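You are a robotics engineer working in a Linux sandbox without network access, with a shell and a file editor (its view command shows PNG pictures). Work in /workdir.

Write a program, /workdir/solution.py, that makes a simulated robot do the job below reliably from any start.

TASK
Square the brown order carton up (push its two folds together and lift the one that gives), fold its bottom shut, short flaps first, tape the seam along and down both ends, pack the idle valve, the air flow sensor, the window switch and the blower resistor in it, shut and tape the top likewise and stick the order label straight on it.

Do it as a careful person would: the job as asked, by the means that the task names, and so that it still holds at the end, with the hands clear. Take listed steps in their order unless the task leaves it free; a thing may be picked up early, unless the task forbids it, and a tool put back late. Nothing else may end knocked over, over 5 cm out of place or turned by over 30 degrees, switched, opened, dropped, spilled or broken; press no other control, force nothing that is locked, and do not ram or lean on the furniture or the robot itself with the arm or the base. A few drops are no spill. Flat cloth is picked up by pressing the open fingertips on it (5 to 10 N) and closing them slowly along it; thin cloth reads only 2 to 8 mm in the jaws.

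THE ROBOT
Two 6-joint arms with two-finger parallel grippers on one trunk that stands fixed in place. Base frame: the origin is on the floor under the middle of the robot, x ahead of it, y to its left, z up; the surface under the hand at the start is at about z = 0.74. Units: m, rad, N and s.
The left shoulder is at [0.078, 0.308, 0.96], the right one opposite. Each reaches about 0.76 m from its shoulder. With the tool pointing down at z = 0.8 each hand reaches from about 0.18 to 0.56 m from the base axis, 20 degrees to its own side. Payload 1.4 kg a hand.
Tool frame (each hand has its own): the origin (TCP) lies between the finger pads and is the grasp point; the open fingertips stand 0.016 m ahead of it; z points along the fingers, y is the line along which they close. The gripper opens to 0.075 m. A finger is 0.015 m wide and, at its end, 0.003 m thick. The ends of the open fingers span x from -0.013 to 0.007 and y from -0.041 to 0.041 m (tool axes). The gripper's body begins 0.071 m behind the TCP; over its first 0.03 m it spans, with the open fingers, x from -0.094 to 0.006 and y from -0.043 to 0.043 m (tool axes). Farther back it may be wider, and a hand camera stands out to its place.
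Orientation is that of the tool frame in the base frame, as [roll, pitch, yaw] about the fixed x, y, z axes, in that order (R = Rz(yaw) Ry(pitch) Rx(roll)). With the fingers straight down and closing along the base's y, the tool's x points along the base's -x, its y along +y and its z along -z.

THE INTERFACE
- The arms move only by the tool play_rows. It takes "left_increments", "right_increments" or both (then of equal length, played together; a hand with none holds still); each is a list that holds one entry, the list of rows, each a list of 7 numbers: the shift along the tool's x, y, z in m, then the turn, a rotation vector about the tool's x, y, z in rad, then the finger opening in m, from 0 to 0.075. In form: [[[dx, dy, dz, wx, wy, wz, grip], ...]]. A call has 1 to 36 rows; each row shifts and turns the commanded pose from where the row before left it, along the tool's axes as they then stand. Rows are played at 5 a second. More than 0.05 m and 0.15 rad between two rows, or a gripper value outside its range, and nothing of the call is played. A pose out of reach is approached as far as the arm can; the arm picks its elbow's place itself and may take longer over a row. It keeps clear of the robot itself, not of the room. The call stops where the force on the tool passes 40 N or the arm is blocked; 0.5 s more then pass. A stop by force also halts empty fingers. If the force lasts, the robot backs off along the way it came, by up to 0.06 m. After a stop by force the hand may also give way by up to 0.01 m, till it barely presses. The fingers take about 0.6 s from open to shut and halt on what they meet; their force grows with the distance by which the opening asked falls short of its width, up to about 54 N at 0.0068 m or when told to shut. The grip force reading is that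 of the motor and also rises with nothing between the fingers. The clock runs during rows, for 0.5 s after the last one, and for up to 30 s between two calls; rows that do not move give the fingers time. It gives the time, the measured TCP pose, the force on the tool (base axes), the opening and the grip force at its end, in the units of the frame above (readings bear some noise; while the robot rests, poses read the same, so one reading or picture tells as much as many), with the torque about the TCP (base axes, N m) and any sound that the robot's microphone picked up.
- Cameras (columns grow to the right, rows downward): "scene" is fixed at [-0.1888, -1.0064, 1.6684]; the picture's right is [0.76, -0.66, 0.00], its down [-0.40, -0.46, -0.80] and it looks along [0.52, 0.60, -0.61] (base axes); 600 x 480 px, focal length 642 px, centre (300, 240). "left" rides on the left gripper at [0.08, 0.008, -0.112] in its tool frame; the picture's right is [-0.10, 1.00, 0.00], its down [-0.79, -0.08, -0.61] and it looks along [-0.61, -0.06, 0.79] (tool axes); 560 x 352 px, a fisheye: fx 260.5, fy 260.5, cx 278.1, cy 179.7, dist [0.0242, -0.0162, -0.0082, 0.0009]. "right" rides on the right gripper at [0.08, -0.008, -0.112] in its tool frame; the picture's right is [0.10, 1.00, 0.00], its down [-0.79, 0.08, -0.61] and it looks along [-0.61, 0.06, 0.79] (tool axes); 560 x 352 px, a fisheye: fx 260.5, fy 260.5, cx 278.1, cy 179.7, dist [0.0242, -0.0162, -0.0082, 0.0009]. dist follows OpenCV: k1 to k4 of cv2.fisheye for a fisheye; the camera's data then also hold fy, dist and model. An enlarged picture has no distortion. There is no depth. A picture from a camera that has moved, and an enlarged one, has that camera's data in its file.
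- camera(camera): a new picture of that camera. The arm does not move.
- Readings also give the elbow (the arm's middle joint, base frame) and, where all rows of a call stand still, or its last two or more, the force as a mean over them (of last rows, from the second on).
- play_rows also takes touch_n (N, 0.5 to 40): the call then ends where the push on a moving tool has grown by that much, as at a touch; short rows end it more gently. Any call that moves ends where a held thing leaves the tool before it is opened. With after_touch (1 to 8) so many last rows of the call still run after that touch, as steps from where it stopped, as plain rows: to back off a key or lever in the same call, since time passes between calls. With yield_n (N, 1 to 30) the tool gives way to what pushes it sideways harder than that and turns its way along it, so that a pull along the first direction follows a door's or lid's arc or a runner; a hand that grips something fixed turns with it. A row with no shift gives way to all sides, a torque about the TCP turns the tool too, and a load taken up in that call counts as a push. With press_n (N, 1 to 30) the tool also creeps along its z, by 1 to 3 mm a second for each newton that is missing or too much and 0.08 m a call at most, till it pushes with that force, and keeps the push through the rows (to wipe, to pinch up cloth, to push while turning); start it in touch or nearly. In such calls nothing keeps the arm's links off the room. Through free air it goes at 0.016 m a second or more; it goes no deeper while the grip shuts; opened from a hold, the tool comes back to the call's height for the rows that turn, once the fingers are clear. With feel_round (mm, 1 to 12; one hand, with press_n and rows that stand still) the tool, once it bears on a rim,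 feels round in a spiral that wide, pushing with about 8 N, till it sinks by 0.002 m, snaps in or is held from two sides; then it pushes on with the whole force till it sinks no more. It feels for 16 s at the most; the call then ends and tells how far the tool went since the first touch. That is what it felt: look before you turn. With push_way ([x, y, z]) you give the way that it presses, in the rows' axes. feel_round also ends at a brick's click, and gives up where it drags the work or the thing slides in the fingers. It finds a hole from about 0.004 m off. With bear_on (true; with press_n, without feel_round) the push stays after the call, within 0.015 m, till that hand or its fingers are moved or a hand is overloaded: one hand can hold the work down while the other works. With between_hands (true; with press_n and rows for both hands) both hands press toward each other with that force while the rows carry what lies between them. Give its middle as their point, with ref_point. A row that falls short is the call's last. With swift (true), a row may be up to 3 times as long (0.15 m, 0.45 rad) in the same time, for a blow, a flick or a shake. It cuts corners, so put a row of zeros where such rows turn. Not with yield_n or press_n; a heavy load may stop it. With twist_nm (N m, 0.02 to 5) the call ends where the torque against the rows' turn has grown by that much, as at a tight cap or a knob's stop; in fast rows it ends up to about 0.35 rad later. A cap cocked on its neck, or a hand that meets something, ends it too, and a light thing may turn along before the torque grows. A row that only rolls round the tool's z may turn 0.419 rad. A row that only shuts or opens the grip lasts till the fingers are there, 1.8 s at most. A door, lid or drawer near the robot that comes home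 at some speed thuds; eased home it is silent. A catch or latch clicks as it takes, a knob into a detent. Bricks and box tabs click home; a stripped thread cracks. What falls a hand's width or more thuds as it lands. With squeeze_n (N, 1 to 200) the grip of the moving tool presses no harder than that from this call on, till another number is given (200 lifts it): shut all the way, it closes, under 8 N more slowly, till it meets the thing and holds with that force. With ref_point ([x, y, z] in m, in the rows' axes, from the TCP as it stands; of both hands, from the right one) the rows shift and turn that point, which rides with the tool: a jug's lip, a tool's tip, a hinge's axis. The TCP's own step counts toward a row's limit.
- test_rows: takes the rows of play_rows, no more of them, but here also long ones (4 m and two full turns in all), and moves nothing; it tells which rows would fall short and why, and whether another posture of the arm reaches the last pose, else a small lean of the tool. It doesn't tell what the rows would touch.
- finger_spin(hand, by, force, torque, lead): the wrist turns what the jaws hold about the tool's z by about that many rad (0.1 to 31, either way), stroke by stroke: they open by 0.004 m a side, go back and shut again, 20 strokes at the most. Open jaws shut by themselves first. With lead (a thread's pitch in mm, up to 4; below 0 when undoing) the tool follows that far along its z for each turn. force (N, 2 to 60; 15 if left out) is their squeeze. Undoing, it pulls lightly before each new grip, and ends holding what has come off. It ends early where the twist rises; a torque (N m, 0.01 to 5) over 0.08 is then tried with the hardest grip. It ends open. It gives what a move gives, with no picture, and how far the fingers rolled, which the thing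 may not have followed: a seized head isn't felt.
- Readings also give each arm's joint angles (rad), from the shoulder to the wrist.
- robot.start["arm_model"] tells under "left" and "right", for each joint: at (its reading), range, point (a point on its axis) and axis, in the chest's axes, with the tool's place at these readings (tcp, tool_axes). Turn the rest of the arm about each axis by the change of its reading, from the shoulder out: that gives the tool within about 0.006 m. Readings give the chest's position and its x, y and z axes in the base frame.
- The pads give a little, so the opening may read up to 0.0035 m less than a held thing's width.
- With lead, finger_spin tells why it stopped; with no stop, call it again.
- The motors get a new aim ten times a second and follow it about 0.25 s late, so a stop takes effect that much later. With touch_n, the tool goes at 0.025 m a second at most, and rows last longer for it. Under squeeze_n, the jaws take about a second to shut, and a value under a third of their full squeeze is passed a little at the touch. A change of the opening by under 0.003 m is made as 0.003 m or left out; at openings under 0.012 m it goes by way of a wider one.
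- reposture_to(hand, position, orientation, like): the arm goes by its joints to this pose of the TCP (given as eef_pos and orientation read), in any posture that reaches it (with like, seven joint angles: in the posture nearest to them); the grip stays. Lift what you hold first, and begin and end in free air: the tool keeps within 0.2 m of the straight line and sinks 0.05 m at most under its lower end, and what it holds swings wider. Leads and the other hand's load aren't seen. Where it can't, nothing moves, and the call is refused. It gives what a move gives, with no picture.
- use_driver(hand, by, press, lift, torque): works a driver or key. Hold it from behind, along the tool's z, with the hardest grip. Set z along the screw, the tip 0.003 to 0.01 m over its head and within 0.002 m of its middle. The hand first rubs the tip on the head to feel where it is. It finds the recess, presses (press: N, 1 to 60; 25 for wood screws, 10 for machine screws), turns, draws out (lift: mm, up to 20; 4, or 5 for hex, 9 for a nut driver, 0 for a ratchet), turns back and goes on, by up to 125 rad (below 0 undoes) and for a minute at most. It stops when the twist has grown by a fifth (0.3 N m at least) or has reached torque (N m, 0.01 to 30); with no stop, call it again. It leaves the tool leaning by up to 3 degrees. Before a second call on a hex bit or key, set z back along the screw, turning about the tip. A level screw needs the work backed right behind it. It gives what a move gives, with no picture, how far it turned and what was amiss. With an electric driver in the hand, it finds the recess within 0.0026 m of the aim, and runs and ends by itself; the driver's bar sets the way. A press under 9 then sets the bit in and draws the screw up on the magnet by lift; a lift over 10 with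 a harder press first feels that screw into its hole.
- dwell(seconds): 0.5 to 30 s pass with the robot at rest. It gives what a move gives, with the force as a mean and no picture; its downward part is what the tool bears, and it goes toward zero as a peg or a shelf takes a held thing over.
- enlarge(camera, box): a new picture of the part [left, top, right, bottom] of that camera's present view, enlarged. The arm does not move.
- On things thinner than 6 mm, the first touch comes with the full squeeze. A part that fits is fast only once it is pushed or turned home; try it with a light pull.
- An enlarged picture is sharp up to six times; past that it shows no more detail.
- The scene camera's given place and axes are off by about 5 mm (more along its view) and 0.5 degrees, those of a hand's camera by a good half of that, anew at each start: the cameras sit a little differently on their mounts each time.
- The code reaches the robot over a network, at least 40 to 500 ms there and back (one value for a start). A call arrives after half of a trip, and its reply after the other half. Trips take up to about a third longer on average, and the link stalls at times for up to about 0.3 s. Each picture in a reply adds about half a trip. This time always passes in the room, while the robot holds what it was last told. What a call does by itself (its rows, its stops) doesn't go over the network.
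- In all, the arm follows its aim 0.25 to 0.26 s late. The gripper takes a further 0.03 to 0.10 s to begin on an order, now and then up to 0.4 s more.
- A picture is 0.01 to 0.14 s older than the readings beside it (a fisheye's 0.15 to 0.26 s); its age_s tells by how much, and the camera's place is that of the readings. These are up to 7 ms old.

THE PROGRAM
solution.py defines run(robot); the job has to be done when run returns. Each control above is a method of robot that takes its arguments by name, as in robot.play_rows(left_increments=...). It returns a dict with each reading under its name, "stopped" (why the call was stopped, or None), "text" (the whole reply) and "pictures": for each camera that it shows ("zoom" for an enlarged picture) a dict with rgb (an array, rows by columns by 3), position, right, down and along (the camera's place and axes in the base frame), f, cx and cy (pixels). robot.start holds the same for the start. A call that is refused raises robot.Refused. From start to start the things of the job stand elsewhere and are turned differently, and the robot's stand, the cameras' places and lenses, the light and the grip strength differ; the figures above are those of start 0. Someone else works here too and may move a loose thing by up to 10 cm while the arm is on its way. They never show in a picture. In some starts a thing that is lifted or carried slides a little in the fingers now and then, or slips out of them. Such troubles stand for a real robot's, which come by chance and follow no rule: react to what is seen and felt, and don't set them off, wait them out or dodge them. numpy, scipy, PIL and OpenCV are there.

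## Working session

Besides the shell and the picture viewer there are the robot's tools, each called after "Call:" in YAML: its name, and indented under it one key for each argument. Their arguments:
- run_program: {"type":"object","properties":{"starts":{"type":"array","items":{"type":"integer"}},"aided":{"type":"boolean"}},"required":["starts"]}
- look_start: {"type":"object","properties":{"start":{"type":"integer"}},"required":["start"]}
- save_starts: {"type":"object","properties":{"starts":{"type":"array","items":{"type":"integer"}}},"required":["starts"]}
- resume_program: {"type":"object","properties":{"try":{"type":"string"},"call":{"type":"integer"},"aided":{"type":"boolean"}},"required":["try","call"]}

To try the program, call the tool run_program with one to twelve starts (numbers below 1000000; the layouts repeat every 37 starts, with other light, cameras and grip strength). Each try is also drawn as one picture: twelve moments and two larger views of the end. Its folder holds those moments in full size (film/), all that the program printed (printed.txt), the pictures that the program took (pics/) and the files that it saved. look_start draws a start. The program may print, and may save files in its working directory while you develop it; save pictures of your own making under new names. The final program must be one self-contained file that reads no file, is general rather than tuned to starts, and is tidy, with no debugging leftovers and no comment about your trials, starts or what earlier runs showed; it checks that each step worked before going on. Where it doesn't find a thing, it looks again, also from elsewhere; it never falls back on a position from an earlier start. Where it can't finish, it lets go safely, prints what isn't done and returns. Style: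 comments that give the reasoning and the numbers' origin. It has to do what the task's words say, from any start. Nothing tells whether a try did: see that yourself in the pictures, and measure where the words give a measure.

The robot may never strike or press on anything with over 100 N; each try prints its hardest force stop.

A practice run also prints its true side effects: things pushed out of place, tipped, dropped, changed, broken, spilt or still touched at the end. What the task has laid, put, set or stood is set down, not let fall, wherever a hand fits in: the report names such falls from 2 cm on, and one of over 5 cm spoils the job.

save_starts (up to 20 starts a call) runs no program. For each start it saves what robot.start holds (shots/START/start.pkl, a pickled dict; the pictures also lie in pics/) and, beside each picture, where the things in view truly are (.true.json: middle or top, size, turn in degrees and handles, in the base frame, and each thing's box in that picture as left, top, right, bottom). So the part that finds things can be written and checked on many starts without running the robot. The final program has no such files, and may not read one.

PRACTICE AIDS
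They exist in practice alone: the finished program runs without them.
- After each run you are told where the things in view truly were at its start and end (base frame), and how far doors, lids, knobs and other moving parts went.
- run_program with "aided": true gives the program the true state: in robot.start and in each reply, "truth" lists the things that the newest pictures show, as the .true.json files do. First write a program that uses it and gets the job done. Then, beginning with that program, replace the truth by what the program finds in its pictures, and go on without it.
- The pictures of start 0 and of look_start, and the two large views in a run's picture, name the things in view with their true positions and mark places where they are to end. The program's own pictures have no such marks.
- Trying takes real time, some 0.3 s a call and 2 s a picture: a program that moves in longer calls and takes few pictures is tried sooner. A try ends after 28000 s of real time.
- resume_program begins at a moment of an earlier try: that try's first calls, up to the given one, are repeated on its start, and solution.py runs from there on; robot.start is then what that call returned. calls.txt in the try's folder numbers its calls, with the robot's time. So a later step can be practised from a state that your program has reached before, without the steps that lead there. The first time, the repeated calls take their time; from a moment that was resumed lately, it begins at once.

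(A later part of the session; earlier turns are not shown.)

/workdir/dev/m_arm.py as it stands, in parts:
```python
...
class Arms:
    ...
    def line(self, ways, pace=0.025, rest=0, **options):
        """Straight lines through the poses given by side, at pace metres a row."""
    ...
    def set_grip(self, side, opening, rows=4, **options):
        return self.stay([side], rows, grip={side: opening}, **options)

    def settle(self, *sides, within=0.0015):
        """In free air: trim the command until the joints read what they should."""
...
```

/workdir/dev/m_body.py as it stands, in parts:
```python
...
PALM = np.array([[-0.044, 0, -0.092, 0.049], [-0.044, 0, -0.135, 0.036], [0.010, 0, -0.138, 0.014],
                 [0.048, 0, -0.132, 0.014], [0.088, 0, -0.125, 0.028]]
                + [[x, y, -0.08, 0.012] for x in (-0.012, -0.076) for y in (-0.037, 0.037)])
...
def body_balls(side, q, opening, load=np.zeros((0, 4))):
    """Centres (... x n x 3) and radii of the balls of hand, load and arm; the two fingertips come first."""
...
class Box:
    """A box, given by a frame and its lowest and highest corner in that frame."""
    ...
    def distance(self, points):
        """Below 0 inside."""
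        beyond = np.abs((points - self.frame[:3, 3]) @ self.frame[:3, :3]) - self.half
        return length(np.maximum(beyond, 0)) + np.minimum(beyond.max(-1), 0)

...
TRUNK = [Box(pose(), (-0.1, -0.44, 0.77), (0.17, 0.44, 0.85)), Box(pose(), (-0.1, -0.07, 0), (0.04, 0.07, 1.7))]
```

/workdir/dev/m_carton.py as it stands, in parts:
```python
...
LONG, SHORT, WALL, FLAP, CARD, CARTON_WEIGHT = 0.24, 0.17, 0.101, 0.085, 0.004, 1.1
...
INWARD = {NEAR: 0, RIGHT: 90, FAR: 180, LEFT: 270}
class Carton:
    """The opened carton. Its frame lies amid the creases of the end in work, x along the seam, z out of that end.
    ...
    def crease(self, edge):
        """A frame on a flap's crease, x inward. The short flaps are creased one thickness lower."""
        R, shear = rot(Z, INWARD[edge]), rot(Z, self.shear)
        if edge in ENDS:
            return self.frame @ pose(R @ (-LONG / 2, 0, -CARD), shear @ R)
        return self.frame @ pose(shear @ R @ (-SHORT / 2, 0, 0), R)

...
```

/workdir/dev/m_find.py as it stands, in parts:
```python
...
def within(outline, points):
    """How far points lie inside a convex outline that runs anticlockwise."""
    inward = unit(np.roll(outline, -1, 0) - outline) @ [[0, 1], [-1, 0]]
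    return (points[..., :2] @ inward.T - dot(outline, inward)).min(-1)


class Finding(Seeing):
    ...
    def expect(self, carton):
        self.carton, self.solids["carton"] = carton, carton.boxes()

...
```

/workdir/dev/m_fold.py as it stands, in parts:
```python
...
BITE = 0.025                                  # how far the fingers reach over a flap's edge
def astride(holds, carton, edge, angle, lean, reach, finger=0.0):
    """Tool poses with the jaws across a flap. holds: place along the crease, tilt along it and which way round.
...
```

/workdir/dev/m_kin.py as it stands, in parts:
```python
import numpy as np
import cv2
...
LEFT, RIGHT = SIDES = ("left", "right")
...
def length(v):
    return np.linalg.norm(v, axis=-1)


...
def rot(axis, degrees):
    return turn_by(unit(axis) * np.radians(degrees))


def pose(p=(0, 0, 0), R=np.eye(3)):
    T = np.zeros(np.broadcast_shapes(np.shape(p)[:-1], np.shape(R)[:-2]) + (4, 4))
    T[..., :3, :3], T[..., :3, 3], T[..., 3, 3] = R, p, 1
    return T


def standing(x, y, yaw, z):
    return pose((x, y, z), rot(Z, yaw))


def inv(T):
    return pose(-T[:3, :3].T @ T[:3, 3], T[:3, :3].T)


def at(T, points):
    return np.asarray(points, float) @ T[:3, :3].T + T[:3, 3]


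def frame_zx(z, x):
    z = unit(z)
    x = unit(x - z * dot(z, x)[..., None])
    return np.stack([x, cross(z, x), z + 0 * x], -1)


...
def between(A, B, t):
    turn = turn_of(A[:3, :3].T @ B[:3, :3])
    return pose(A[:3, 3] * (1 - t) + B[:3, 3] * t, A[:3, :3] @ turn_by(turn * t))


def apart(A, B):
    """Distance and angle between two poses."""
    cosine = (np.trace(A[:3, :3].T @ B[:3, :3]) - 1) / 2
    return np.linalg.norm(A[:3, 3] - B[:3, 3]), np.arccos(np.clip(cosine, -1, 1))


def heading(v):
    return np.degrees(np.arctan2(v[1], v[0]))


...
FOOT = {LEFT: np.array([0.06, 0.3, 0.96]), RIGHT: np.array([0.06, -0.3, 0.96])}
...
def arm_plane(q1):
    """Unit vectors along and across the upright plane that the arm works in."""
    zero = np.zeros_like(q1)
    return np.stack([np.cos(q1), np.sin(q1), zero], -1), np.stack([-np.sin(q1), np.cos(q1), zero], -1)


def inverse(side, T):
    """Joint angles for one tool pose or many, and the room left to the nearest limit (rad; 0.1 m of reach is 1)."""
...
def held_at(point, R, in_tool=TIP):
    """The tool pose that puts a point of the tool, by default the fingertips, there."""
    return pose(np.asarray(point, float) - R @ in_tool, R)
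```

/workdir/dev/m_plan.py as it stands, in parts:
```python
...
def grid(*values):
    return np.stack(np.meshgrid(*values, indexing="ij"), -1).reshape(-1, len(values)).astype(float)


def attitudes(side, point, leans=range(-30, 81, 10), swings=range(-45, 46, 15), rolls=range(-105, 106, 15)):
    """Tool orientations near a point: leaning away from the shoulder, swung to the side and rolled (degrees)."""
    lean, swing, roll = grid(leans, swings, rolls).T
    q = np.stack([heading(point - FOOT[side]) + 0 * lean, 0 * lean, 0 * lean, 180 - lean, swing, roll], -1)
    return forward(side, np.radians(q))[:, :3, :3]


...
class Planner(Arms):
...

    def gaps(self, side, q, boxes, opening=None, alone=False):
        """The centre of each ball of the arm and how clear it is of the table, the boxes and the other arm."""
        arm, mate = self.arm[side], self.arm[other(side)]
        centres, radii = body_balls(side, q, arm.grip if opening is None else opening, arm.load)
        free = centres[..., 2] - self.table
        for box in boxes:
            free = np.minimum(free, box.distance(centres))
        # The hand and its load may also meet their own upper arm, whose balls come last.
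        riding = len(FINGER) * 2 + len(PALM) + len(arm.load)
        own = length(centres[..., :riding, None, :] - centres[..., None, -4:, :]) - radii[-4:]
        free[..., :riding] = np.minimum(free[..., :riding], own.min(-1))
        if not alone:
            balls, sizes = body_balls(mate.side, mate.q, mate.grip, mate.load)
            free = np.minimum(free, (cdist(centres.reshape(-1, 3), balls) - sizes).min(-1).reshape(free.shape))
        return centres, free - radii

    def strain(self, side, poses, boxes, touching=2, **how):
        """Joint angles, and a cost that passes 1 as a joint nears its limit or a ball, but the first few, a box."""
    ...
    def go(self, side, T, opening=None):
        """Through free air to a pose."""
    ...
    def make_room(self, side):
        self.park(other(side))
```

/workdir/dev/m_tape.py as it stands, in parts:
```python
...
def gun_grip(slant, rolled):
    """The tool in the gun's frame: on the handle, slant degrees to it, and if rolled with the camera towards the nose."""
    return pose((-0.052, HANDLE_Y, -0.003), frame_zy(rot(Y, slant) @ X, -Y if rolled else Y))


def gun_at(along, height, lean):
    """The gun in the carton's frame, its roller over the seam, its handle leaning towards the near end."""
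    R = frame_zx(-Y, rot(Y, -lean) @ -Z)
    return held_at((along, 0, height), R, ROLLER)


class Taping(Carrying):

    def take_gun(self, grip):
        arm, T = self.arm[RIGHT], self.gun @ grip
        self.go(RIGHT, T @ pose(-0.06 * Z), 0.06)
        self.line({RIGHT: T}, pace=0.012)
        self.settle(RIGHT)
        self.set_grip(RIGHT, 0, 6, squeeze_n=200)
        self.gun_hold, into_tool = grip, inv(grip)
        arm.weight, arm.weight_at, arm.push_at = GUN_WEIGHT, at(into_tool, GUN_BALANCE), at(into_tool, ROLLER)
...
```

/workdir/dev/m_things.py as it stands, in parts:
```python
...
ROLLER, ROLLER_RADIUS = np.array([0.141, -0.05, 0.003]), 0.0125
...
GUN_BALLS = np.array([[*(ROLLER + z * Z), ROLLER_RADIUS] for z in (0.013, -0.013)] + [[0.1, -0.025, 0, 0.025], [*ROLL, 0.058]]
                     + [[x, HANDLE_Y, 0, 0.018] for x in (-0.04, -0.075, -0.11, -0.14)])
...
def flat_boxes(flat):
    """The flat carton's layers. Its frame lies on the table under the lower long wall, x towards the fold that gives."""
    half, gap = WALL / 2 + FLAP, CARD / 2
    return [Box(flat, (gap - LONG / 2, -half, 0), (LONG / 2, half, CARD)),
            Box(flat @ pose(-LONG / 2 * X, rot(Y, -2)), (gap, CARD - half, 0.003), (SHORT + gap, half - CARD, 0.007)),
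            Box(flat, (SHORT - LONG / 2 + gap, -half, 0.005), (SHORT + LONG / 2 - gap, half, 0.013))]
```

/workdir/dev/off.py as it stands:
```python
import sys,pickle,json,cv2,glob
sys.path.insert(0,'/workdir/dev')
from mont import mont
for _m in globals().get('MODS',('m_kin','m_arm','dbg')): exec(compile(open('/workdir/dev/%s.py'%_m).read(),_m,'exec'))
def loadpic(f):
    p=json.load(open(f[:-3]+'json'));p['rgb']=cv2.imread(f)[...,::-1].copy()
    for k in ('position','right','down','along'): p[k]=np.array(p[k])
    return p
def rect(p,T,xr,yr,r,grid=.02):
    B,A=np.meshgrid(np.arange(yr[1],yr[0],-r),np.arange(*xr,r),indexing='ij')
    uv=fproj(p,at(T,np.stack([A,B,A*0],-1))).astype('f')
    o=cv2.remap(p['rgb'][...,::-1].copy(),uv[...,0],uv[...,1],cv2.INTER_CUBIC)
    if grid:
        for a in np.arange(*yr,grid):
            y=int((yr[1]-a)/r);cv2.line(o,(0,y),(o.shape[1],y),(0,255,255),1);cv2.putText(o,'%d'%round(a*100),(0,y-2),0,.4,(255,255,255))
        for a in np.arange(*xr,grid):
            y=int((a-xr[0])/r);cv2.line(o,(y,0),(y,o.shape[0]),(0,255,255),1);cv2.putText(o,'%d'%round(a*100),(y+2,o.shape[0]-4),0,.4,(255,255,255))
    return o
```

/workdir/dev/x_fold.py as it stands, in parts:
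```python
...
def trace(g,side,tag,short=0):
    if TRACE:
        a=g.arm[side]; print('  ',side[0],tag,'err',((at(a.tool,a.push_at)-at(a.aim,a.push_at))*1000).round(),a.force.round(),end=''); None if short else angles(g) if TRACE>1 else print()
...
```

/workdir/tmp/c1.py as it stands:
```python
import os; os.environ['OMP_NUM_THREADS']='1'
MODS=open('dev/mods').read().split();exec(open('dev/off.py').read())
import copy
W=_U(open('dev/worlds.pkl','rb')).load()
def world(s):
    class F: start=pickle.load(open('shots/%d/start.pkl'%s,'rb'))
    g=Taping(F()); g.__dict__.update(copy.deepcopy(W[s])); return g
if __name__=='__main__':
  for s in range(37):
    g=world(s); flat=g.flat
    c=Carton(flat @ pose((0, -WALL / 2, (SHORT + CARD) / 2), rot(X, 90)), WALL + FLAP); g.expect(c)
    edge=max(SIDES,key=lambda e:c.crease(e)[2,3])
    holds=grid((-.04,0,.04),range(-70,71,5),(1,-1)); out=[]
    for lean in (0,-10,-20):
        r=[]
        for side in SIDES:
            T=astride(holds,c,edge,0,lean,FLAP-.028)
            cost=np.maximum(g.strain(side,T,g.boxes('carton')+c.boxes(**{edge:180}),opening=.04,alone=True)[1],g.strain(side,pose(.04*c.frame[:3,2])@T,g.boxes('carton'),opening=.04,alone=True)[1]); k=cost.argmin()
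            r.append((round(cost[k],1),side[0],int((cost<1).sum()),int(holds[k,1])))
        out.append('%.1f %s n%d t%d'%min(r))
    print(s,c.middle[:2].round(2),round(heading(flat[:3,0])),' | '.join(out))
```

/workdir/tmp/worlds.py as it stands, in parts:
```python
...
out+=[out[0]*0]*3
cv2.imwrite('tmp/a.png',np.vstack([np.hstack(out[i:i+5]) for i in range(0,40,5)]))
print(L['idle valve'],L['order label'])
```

```bash
cd /workdir && cat > dev/m_carry.py <<'E'

# ------------------------------------------------------------------ moving the carton

def hull(height):
    """Points all over a carton of that height, in its own frame."""
    return grid(np.linspace(-0.5, 0.5, 7) * (LONG + CARD), np.linspace(-0.5, 0.5, 5) * (SHORT + CARD), np.linspace(-height, FLAP, 4))


def remoteness(frames, goal):
    """About how far the corners of standing cartons lie from the goal's. Half a turn changes nothing."""
    return length(frames[..., :2, 3] - goal[:2, 3]) + 0.15 * np.arccos(np.abs(frames[..., :3, 0] @ goal[:3, 0]).clip(0, 1))


class Carrying(Folding):

    def room_round(self, frames):
        """How clear of the other things the carton would be in each of these frames."""
        points = hull(self.carton.height) @ np.swapaxes(frames[:, :3, :3], 1, 2) + frames[:, None, :3, 3]
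        return np.min([box.distance(points).min(1) for box in self.boxes("carton")], 0)

    def places(self, yaws):
        """Frames in which the carton would stand on the table, and the room round each."""
        x, y, yaw = grid(np.arange(0.3, 0.63, 0.02), np.arange(-0.5, 0.2, 0.025), yaws).T
        frames = pose(np.c_[x, y, 0 * x + self.table + self.carton.height], frame_zx(Z, arm_plane(np.radians(yaw))[0]))
        corners = Box.SIGNS * (LONG, SHORT, 0) / 2 @ np.swapaxes(frames[:, :3, :3], 1, 2) + frames[:, None, :3, 3]
        room = np.minimum(self.room_round(frames), within(self.outline, corners).min(1) + 0.02)
        return frames[room > 0.02], room[room > 0.02]

    def carried(self, place):
        """The carton's frames on its way to a place, in sixths, its lowest corner 0.025 over the table."""
        middle, points = pose(-WALL / 2 * Z), hull(self.carton.height)
        frames = [between(self.carton.frame @ middle, place @ middle, t) @ inv(middle) for t in np.linspace(0, 1, 7)]
        return np.array([pose((self.table + 0.025 - at(frame, points)[:, 2].min()) * Z) @ frame for frame in frames] + [place])

    def pinches(self):
        """The best holds on the middle of a long flap, where a lift does not shear the carton. Of a lying carton
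        it is the upper one; the jaws may meet it up to 45 degrees too steep, for they tip the carton up anyway."""
        carton, found = self.carton, []
        lying = carton.frame[2, 2] < 0.5
        holds = grid((-0.025, 0, 0.025), range(-70, 71, 10), (1, -1))
        for side, edge, sixths in product(SIDES, SIDES, range(4 if lying else 1)):
            if carton.crease(edge)[2, 3] > self.table + 0.05:
                meets, grips = (astride(holds, carton, edge, 0, lean, FLAP - BITE) for lean in (-15 * sixths, 0))
                boxes = self.boxes("carton") + carton.boxes(**{edge: 180})
                costs = np.maximum(*(self.strain(side, pose(back * carton.frame[:3, 2]) @ meets, boxes, opening=0.045, alone=True)[1]
                                     for back in (0, 0.04)))
                costs += 10 * np.abs(holds[:, 0]) + (holds[:, 1] / 100) ** 2 + 0.1 * sixths ** 2
                found += [(costs[k], side, sixths, meets[k], inv(carton.frame) @ grips[k]) for k in np.argsort(costs)[:20]]
        return [pinch for pinch in found if pinch[0] < min(pinch[0] for pinch in found) + 2]

    def plan_carry(self, goal):
        """The hold and the way that bring the carton nearest to the goal."""
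        carton, yaw = self.carton, heading(self.carton.frame[:3, 0])
        goal = goal @ pose(R=rot(Z, 180 * (goal[:3, 0] @ carton.frame[:3, 0] < 0)))
        places = np.concatenate([[goal], self.places(yaw + np.arange(-60, 61, 20))[0]])
        shortfall, plans = remoteness(places, goal), []
        shortfall = 8 * shortfall + (shortfall > 0.005)
        for cost, side, sixths, meet, grip in self.pinches():
            room = inverse(side, pose(0.05 * Z) @ places @ grip)[1]
            for k in np.argsort(shortfall + (np.maximum(0.2 - room, 0) / 0.12) ** 2)[[0, 1, 5, 25, 125]]:
                frames = self.carried(places[k])[sixths:]
                worst = self.strain(side, frames @ grip, self.boxes("carton"), opening=0, alone=True)[1].max()
                cramped = (max(0.025 - self.room_round(frames[1:]).min(), 0) / 0.015) ** 2
                plans.append((cost + worst + cramped + shortfall[k], side, meet, grip, frames))
        return min(plans, key=lambda plan: plan[0])

    def carry_towards(self, goal):
        """Take the carton by a long flap, stand it up if it lies, and carry it as near to the goal as one hold allows."""
        carton = self.carton
        cost, side, meet, grip, frames = self.plan_carry(goal)
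        arm, askew = self.arm[side], apart(meet, carton.frame @ grip)[1]
        note(self, side, [meet, frames[-1] @ grip], [cost, 1000 + np.degrees(askew), 1000 + remoteness(frames[-1], goal)])
        self.make_room(side)
        self.go(side, pose(0.04 * carton.frame[:3, 2]) @ meet, 0.045)
        self.settle(side, within=0.003)
        self.line({side: meet}, pace=0.012)
        # Jaws that meet the flap askew bend it up as they shut, so they rise meanwhile.
        gap = 2 * CARD + BITE * np.tan(askew)
        self.set_grip(side, gap, 2, squeeze_n=30)
        self.line({side: pose((FLAP - BITE) * np.sin(askew) * Z) @ meet}, pace=0.005, grip={side: (gap, 0)})
        self.set_grip(side, 0)
        trace(self, side, 'pinch %.4f' % arm.gap)
        arm.weight = CARTON_WEIGHT
        self.line({side: list(frames[:-1] @ grip)}, pace=0.018)
        trace(self, side, 'over %.4f' % arm.gap)
        self.line({side: frames[-1] @ grip}, pace=0.008)
        arm.weight = 0
        self.set_grip(side, 0.04)
        self.line({side: pose(0.045 * Z) @ arm.aim})
        self.expect(Carton(frames[-1] @ pose(R=rot(Z, 180 * (frames[-1][:3, 0] @ goal[:3, 0] < 0))), carton.height, carton.shear))
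E
sed -i 's/^import numpy as np$/from itertools import product\n\nimport numpy as np/' dev/m_kin.py
python3 - <<'E'
s=open('/workdir/dev/m_tape.py').read()
s=s.replace('''class Taping(Carrying):
''','''# Where the roller goes, as place along the seam, height over it and the handle's lean: up the far end,
# along the seam and down the near end. There the handle has to lean over, or the roll would meet the carton.
OFF_WALL, OFF_TOP = LONG / 2 + CARD + ROLLER_RADIUS, CARD / 2 + ROLLER_RADIUS
UP = [(OFF_WALL, -0.047, 0), (OFF_WALL, -0.012, 5)]
ALONG = [(0.112, OFF_TOP, 15), (0.04, OFF_TOP, 20), (-0.03, OFF_TOP, 25), (-0.115, OFF_TOP, 40)]
DOWN = [(-OFF_WALL, -0.014, 52), (-OFF_WALL, -0.055, 52)]
TAPING_GRIP = gun_grip(75, True)


def gun_load(grip):
    return np.c_[at(inv(grip), GUN_BALLS[:, :3]), GUN_BALLS[:, 3]]


class Taping(Carrying):

    def workplace(self):
        """Where the carton stands best: clear of things, the gun's whole way within the right arm's reach, the top within the left's."""
        places, room = self.places(range(-80, -19, 5))
        costs = (np.maximum(0.07 - room, 0) / 0.035) ** 2 + (np.maximum(length((places[:, :3, 3] - FOOT[LEFT])[:, :2]) - 0.58, 0) / 0.07) ** 2
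        boxes = self.boxes("carton", "gun")
        for along, height, lean in DOWN + UP + ALONG + [(0.16, -0.047, 0), (0.14, 0.025, 12), (-0.15, 0.025, 52)]:
            hopeful = costs < costs.min() + 30
            poses = places[hopeful] @ gun_at(along, height, lean) @ TAPING_GRIP
            costs[hopeful] += self.strain(RIGHT, poses, boxes, opening=0.022, alone=True, load=gun_load(TAPING_GRIP))[1] / 2
        note(self, RIGHT, [places[costs.argmin()] @ gun_at(*UP[0]) @ TAPING_GRIP], [costs.min()])
        return places[costs.argmin()]
''')
open('/workdir/dev/m_tape.py','w').write(s)
s=open('/workdir/dev/m_plan.py').read()
s=s.replace("def gaps(self, side, q, boxes, opening=None, alone=False):","def gaps(self, side, q, boxes, opening=None, alone=False, load=None):")
s=s.replace("""        centres, radii = body_balls(side, q, arm.grip if opening is None else opening, arm.load)
""","""        load = arm.load if load is None else load
        centres, radii = body_balls(side, q, arm.grip if opening is None else opening, load)
""").replace("len(PALM) + len(arm.load)","len(PALM) + len(load)")
open('/workdir/dev/m_plan.py','w').write(s)
E
cat > tmp/c2.py <<'E'
exec(open('tmp/c1.py').read().split("if __name__")[0])
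import multiprocessing as mp,time
C=[]
note=lambda g,s,w,c:C.append(c[0])
def one(s):
    g=world(s); flat=g.flat; t=time.time()
    c=Carton(flat @ pose((0, -WALL / 2, (SHORT + CARD) / 2), rot(X, 90)), WALL + FLAP); g.expect(c)
    w=g.workplace(); t1=time.time()
    cost,side,meet,grip,frames=g.plan_carry(w)
    return '%d %s %d work %s %d cost %.1f room %.3f | carry %s %.1f askew %d rem %.3f | %.1f %.1f'%(s,c.middle[:2].round(2),heading(flat[:3,0]),w[:2,3].round(2),heading(w[:3,0]),C[-1],g.room_round(w[None])[0],side[0],cost,np.degrees(apart(meet,c.frame@grip)[1])+.5,remoteness(frames[-1],w),t1-t,time.time()-t1)
with mp.Pool(2) as p:
    for r in p.imap(one,range(37)): print(r)
E
timeout 500 python3 tmp/c2.py
```

```text
0 [ 0.54 -0.25] -94 work [ 0.46 -0.2 ] -75 cost 2.4 room 0.025 | carry l 1.2 askew 30 rem 0.000 | 1.1 1.8
1 [ 0.46 -0.22] -91 work [ 0.4  -0.22] -80 cost 0.7 room 0.055 | carry l 0.9 askew 15 rem 0.000 | 1.2 1.6
2 [ 0.36 -0.23] -84 work [ 0.34 -0.25] -80 cost 0.4 room 0.063 | carry l 1.7 askew 45 rem 0.000 | 1.1 0.5
3 [ 0.42 -0.36] -108 work [ 0.44 -0.25] -40 cost 2.6 room 0.036 | carry l 0.6 askew 15 rem 0.000 | 1.0 1.3
4 [ 0.46 -0.36] -101 work [ 0.44 -0.35] -80 cost 7.0 room 0.038 | carry r 2.2 askew 30 rem 0.047 | 0.9 1.5
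5 [ 0.43 -0.28] -115 work [ 0.36 -0.25] -80 cost 0.7 room 0.053 | carry l 1.0 askew 30 rem 0.000 | 1.1 1.8
6 [ 0.44 -0.28] -102 work [ 0.34 -0.25] -80 cost 0.6 room 0.051 | carry l 0.6 askew 0 rem 0.000 | 1.0 1.5
7 [ 0.54 -0.28] -93 work [ 0.48 -0.25] -80 cost 4.0 room 0.028 | carry l 2.8 askew 0 rem 0.142 | 1.0 1.7
8 [ 0.49 -0.24] -90 work [ 0.44 -0.17] -80 cost 0.2 room 0.069 | carry l 0.8 askew 0 rem 0.000 | 1.2 1.7
9 [ 0.53 -0.07] -118 work [ 0.4  -0.15] -80 cost 0.0 room 0.075 | carry r 1.8 askew 15 rem 0.070 | 1.1 1.8
10 [ 0.48 -0.21] -53 work [ 0.5  -0.17] -40 cost 1.2 room 0.052 | carry l 0.7 askew 0 rem 0.000 | 1.1 1.2
11 [ 0.45 -0.12] -112 work [ 0.36 -0.17] -80 cost 0.0 room 0.083 | carry l 1.8 askew 15 rem 0.065 | 1.2 1.7
12 [0.46 0.02] -78 work [ 0.42 -0.12] -80 cost 0.0 room 0.115 | carry l 0.9 askew 30 rem 0.000 | 1.2 1.7
13 [ 0.54 -0.16] -109 work [ 0.4  -0.17] -75 cost 0.0 room 0.064 | carry l 2.0 askew 15 rem 0.085 | 1.3 2.0
14 [ 0.33 -0.27] -96 work [ 0.34 -0.27] -80 cost 1.0 room 0.052 | carry l 1.5 askew 30 rem 0.000 | 1.1 0.6
15 [ 0.5 -0.1] -63 work [ 0.44 -0.15] -75 cost 0.0 room 0.065 | carry l 0.6 askew 15 rem 0.000 | 1.3 1.8
16 [ 0.39 -0.34] -77 work [ 0.34 -0.3 ] -80 cost 2.5 room 0.033 | carry r 3.9 askew 45 rem 0.130 | 1.0 0.6
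17 [ 0.37 -0.08] -73 work [ 0.42 -0.15] -80 cost 0.0 room 0.090 | carry l 2.2 askew 45 rem 0.000 | 1.2 0.7
18 [ 0.47 -0.27] -95 work [ 0.42 -0.25] -80 cost 1.2 room 0.065 | carry l 1.5 askew 15 rem 0.000 | 1.2 1.7
19 [ 0.52 -0.1 ] -86 work [ 0.36 -0.2 ] -75 cost 0.0 room 0.066 | carry l 0.9 askew 30 rem 0.000 | 1.2 2.0
20 [ 0.51 -0.24] -86 work [ 0.44 -0.17] -80 cost 0.3 room 0.062 | carry l 0.9 askew 15 rem 0.000 | 1.0 1.8
21 [ 0.35 -0.23] -81 work [ 0.34 -0.25] -80 cost 0.3 room 0.063 | carry l 3.1 askew 45 rem 0.000 | 1.1 0.5
22 [ 0.4  -0.12] -77 work [ 0.38 -0.17] -80 cost 0.0 room 0.103 | carry l 1.1 askew 15 rem 0.000 | 1.2 1.0
23 [ 0.43 -0.13] 3 work [ 0.44 -0.12] -80 cost 0.0 room 0.089 | carry r 2.1 askew 15 rem 0.096 | 1.2 0.9
24 [ 0.52 -0.24] -87 work [ 0.5 -0.2] -80 cost 1.6 room 0.063 | carry l 2.2 askew 0 rem 0.051 | 1.1 1.7
25 [ 0.54 -0.26] -123 work [ 0.48 -0.25] -80 cost 3.4 room 0.037 | carry r 2.5 askew 15 rem 0.168 | 1.0 1.9
26 [ 0.43 -0.04] -85 work [ 0.4  -0.15] -80 cost 0.0 room 0.105 | carry l 0.9 askew 30 rem 0.000 | 1.1 1.7
27 [0.39 0.02] -73 work [ 0.4  -0.12] -75 cost 0.0 room 0.088 | carry l 0.9 askew 30 rem 0.000 | 1.2 1.1
28 [ 0.46 -0.23] -92 work [ 0.34 -0.22] -80 cost 0.1 room 0.063 | carry l 0.5 askew 0 rem 0.000 | 1.2 1.7
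29 [ 0.5  -0.18] -75 work [ 0.42 -0.2 ] -80 cost 0.6 room 0.050 | carry l 0.8 askew 0 rem 0.000 | 1.2 1.7
30 [ 0.45 -0.03] -73 work [ 0.48 -0.1 ] -75 cost 0.0 room 0.116 | carry l 1.0 askew 30 rem 0.000 | 1.1 1.6
31 [ 0.43 -0.24] -110 work [ 0.42 -0.22] -80 cost 1.1 room 0.048 | carry l 1.4 askew 30 rem 0.000 | 1.1 1.8
32 [ 0.32 -0.29] -114 work [ 0.32 -0.27] -80 cost 1.2 room 0.043 | carry l 0.7 askew 15 rem 0.000 | 1.0 0.8
33 [ 0.42 -0.25] -110 work [ 0.34 -0.27] -80 cost 0.8 room 0.059 | carry l 0.9 askew 15 rem 0.000 | 1.1 1.7
34 [ 0.54 -0.18] -97 work [ 0.54 -0.12] -55 cost 1.2 room 0.047 | carry l 1.1 askew 30 rem 0.000 | 1.1 1.9
35 [ 0.44 -0.22] -78 work [ 0.36 -0.2 ] -80 cost 0.1 room 0.062 | carry l 0.9 askew 15 rem 0.000 | 1.2 1.1
36 [ 0.34 -0.24] -58 work [ 0.34 -0.25] -80 cost 0.4 room 0.061 | carry r 5.6 askew 45 rem 0.127 | 1.1 0.5
```

```bash
cd /workdir && cat > tmp/c3.py <<'E'
exec(open('tmp/c1.py').read().split("if __name__")[0])
import multiprocessing as mp,time
def hp(g,options,opening,gun_poses):
    boxes = g.boxes("carton") + g.carton.boxes()
    q, cost = g.strain(LEFT, options, boxes, touching=4, opening=opening, alone=True)
    balls, sizes = body_balls(RIGHT, inverse(RIGHT, np.array(gun_poses))[0], 0.022, gun_load(TAPING_GRIP))
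    good = np.argsort(cost)[:600]
    centres, radii = body_balls(LEFT, q[good], opening)
    free = ((cdist(centres.reshape(-1, 3), balls.reshape(-1, 3)) - np.tile(sizes, len(balls))).min(1).reshape(len(good), -1) - radii).min(1)
    cost = cost[good] + (np.maximum(0.04 - free, 0) / 0.025) ** 3 + (1 + options[good, 2, 2])
    k=cost.argmin(); return '%4.1f/%3d/%2d'%(min(cost[k],99),1000*free[k],np.degrees(np.arccos(-options[good[k],2,2])))
def one(a):
    x,y,h=a
    g=world(12); g.solids={'trunk':TRUNK}; out=[]
    for yaw in (-90,-75,-60,-45):
        c=Carton(standing(x,y,yaw,g.table+h),h,0,dict.fromkeys(INWARD,90)); g.expect(c)
        P=[c.frame@gun_at(*s)@TAPING_GRIP for s in ALONG[1:]+DOWN]
        spots = at(c.frame, grid((-0.06, -0.02, 0.02,.06), (0.055, 0.07), [CARD / 2]))
        options = np.concatenate([held_at(spot, attitudes(LEFT, spot, range(10, 61, 10), rolls=range(-90, 91, 30))) for spot in spots])
        gc=g.strain(RIGHT,np.array([c.frame@gun_at(*s)@TAPING_GRIP for s in UP+ALONG+DOWN]),TRUNK,opening=.022,alone=True,load=gun_load(TAPING_GRIP))[1].max()
        out.append('%4.1f '%min(gc,99)+hp(g,options,0,P))
    return '%.2f %.2f %.2f: '%a+' | '.join(out)
with mp.Pool(2) as p:
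    for r in p.imap(one,[(x,y,h) for h in (.186,.105) for x in (.34,.42,.5) for y in (-.1,-.2,-.3)]): print(r)
E
timeout 500 python3 tmp/c3.py; cat dev/lay.py | head -30
```

```text
0.34 -0.10 0.19: 99.0 43.6/-47/42 |  3.2 37.8/-43/52 | 43.3  3.5/  2/41 | 99.0  0.3/ 31/41
0.34 -0.20 0.19:  0.2 37.7/-42/64 |  0.5  3.9/  4/62 | 42.1  0.7/ 25/57 | 99.0  0.2/ 34/35
0.34 -0.30 0.19:  0.0 33.4/-38/69 |  0.2  3.2/ 11/69 | 42.6  0.7/ 50/62 | 14.3  0.4/ 46/48
0.42 -0.10 0.19: 99.0 39.7/-44/56 |  0.0 49.1/-51/56 |  0.2  4.7/  0/57 |  8.2  0.5/ 34/52
0.42 -0.20 0.19:  0.0 42.6/-42/69 |  0.0 15.8/-20/69 |  0.0  1.3/ 28/69 |  3.2  0.5/ 46/57
0.42 -0.30 0.19:  0.0 53.5/-52/61 |  0.0 19.7/-25/64 |  0.0  1.7/ 37/69 |  0.0  0.5/ 31/56
0.50 -0.10 0.19: 99.0 39.9/-44/51 |  0.0 38.1/-42/64 |  0.0  7.9/ -7/62 |  0.0  0.9/ 27/62
0.50 -0.20 0.19:  0.0 33.8/-30/64 |  0.0 31.4/-36/69 |  0.0  4.6/  5/69 |  0.0  1.0/ 21/56
0.50 -0.30 0.19:  0.0 63.0/-57/61 |  0.0 40.2/-41/69 |  0.0 13.9/-13/69 |  0.0  1.5/ 21/64
0.34 -0.10 0.10: 99.0 34.3/-40/48 |  8.4 44.0/-48/31 | 43.3  1.0/ 17/41 | 99.0  0.4/ 25/35
0.34 -0.20 0.10:  0.2 39.3/-44/50 |  0.6  2.0/ 12/57 | 42.1  0.4/ 38/52 | 99.0  0.2/ 34/35
0.34 -0.30 0.10:  0.0 31.7/-38/64 |  0.2  1.7/ 22/69 | 42.6  0.6/ 24/48 | 13.5  0.4/ 46/48
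0.42 -0.10 0.10: 99.0 35.5/-41/48 |  0.0 32.5/-39/42 |  0.2  1.5/ 14/52 |  8.2  0.4/ 36/48
0.42 -0.20 0.10:  0.0 42.4/-46/42 |  0.0 10.0/-10/69 |  0.0  0.8/ 36/62 |  3.2  0.5/ 46/57
0.42 -0.30 0.10:  0.0 50.1/-51/61 |  0.0 10.6/-12/56 |  0.0  1.1/ 37/69 | 99.0  0.5/ 31/56
0.50 -0.10 0.10: 99.0 36.6/-41/61 |  0.0 36.7/-42/56 |  0.0  6.3/ -3/62 |  0.0  0.6/ 39/57
0.50 -0.20 0.10:  0.0 37.3/-32/64 |  0.0 23.9/-30/64 |  0.0  1.9/ 19/69 |  0.0  0.6/ 24/48
0.50 -0.30 0.10:  0.0 61.5/-57/61 |  0.0 36.6/-40/64 |  0.0  4.6/  6/64 | 99.0  1.1/ 39/64
def layout(s):
    T={}
    for c in ('scene','left','right'):
        for t in json.load(open('/workdir/shots/%d/pics/000_%s.true.json'%(s,c)))['things']: T[t['name'].replace('brown order carton ','')]=t
    return T
def carton_true(T):
    i=T['inside']; R=rot(Z,i['yaw']); return pose(np.array(i['top'])+.0445*R[:,1]-.089*Z,R)
def drawbox(o,p,b,col=(0,255,0),k=1):
    c=fproj(p,b.corners())*k
    for i in range(8):
        for j in (1,2,4):
            if not i&j: cv2.line(o,tuple(int(v) for v in c[i]),tuple(int(v) for v in c[i|j]),col,1,cv2.LINE_AA)
def drawballs(o,p,c,r,col=(0,255,255),k=1):
    for P,q in zip(c,r):
        d=(P-p['position'])@p['along']
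        if d>.02: cv2.circle(o,tuple(int(v) for v in fproj(p,P)*k),int(q/d*p['f']*k),col,1,cv2.LINE_AA)
def tri(obs):
    A=np.zeros((3,3));b=np.zeros(3)
    for p,(u,v) in obs:
        d=unit(p['along']+p['right']*(u-p['cx'])/p['f']+p['down']*(v-p['cy'])/p['f']);M=np.eye(3)-np.outer(d,d);A+=M;b+=M@p['position']
    return np.linalg.solve(A,b)
def hitz(p,uv,z):
    d=unit(p['along']+p['right']*(uv[0]-p['cx'])/p['f']+p['down']*(uv[1]-p['cy'])/p['f']);return p['position']+d*(z-p['position'][2])/d[2]
S=lambda s:loadpic('/workdir/shots/%d/pics/000_scene.png'%s)
```

```bash
cd /workdir && python3 - <<'E'
s=open('/workdir/dev/m_tape.py').read()
s=s.replace('''        costs = (np.maximum(0.07 - room, 0) / 0.035) ** 2 + (np.maximum(length((places[:, :3, 3] - FOOT[LEFT])[:, :2]) - 0.58, 0) / 0.07) ** 2
''','''        shoulder = np.linalg.inv(places) @ (*FOOT[LEFT], 1)
        # The left arm has to pass the gun on the seam's left, so the seam points about at its shoulder.
        costs = over(0.07 - room, 0.035) + over(length(shoulder[:, :2]) - 0.58, 0.07) + over(-shoulder[:, 1], 0.06)
''')
open('/workdir/dev/m_tape.py','w').write(s)
s=open('/workdir/dev/m_plan.py').read()
s=s.replace('''def attitudes(''','''def over(excess, tolerance):
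    """A cost that is 0 without excess and 1 at the tolerance."""
    return (np.maximum(excess, 0) / tolerance) ** 2


def attitudes(''',1)
s=s.replace("(np.maximum(0.2 - room, 0) / 0.12) ** 2","over(0.2 - room, 0.12)")
open('/workdir/dev/m_plan.py','w').write(s)
s=open('/workdir/dev/m_carry.py').read()
s=s.replace("(np.maximum(0.2 - room, 0) / 0.12) ** 2","over(0.2 - room, 0.12)").replace("(max(0.025 - self.room_round(frames[1:]).min(), 0) / 0.015) ** 2","over(0.025 - self.room_round(frames[1:]).min(), 0.015)")
open('/workdir/dev/m_carry.py','w').write(s)
E
cat > tmp/c2.py <<'E'
exec(open('tmp/c1.py').read().split("if __name__")[0])
import multiprocessing as mp,time
C=[]
note=lambda g,s,w,c:C.append(c[0])
def one(s):
    global TAPING_GRIP
    g=world(s); flat=g.flat; t=time.time()
    c=Carton(flat @ pose((0, -WALL / 2, (SHORT + CARD) / 2), rot(X, 90)), WALL + FLAP); g.expect(c); o=[]
    for sl in (75,55):
        TAPING_GRIP=gun_grip(sl,True)
        w=g.workplace(); o.append('%.2f %.2f %d cost %.1f room %d side %d'%(*w[:2,3],heading(w[:3,0]),C[-1],1000*g.room_round(w[None])[0],1000*at(inv(w),FOOT[LEFT])[1]))
    im=np.full((260,230,3),255,np.uint8); P=lambda p:np.int32([(.35-p[...,1])*210,(1.1-p[...,0])*210]).T
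    cv2.polylines(im,[P(g.outline)],1,(200,100,0))
    for n,bs in g.solids.items():
        for b in (flat_boxes(flat) if n=='carton' else bs): cv2.polylines(im,[cv2.convexHull(P(b.corners()))],1,(170,170,170) if n=='carton' else (0,0,0))
    cv2.polylines(im,[cv2.convexHull(P(at(w,hull(.1))))],1,(0,0,255)); cv2.putText(im,str(s),(5,60),0,.6,0)
    return '%d '%s+' | '.join(o),im[40:]
with mp.Pool(2) as p: R=p.map(one,range(37))
for r,_ in R:
    if float(r.split('cost ')[1].split()[0])>1.5: print(r)
cv2.imwrite('tmp/a.png',np.vstack([np.hstack([R[i*6+j][1] for j in range(6)]) for i in range(6)]))
E
timeout 500 python3 tmp/c2.py
```

```text
0 0.50 -0.20 -40 cost 2.7 room 31 side 100 | 0.48 -0.20 -49 cost 3.4 room 31 side 0
3 0.44 -0.25 -40 cost 2.6 room 35 side 177 | 0.42 -0.25 -55 cost 3.0 room 28 side 20
4 0.44 -0.35 -59 cost 7.7 room 30 side -4 | 0.44 -0.35 -59 cost 8.6 room 30 side -4
7 0.50 -0.27 -49 cost 5.9 room 35 side 32 | 0.50 -0.27 -59 cost 8.6 room 34 side -93
14 0.40 -0.25 -35 cost 1.7 room 48 side 255 | 0.36 -0.30 -65 cost 2.2 room 59 side -18
16 0.38 -0.32 -65 cost 3.7 room 45 side -25 | 0.36 -0.32 -65 cost 3.7 room 44 side -7
18 0.42 -0.25 -29 cost 1.8 room 49 side 296 | 0.42 -0.25 -55 cost 1.9 room 41 side 20
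24 0.52 -0.17 -40 cost 1.7 room 50 side 68 | 0.50 -0.17 -49 cost 3.1 room 47 side -31
25 0.50 -0.22 -40 cost 3.8 room 26 side 119 | 0.48 -0.25 -55 cost 4.9 room 33 side -28
32 0.40 -0.27 -40 cost 2.0 room 48 side 221 | 0.36 -0.30 -65 cost 2.3 room 55 side -18
34 0.54 -0.10 -40 cost 1.6 room 33 side -2 | 0.42 -0.35 -59 cost 6.5 room 33 side 13
```

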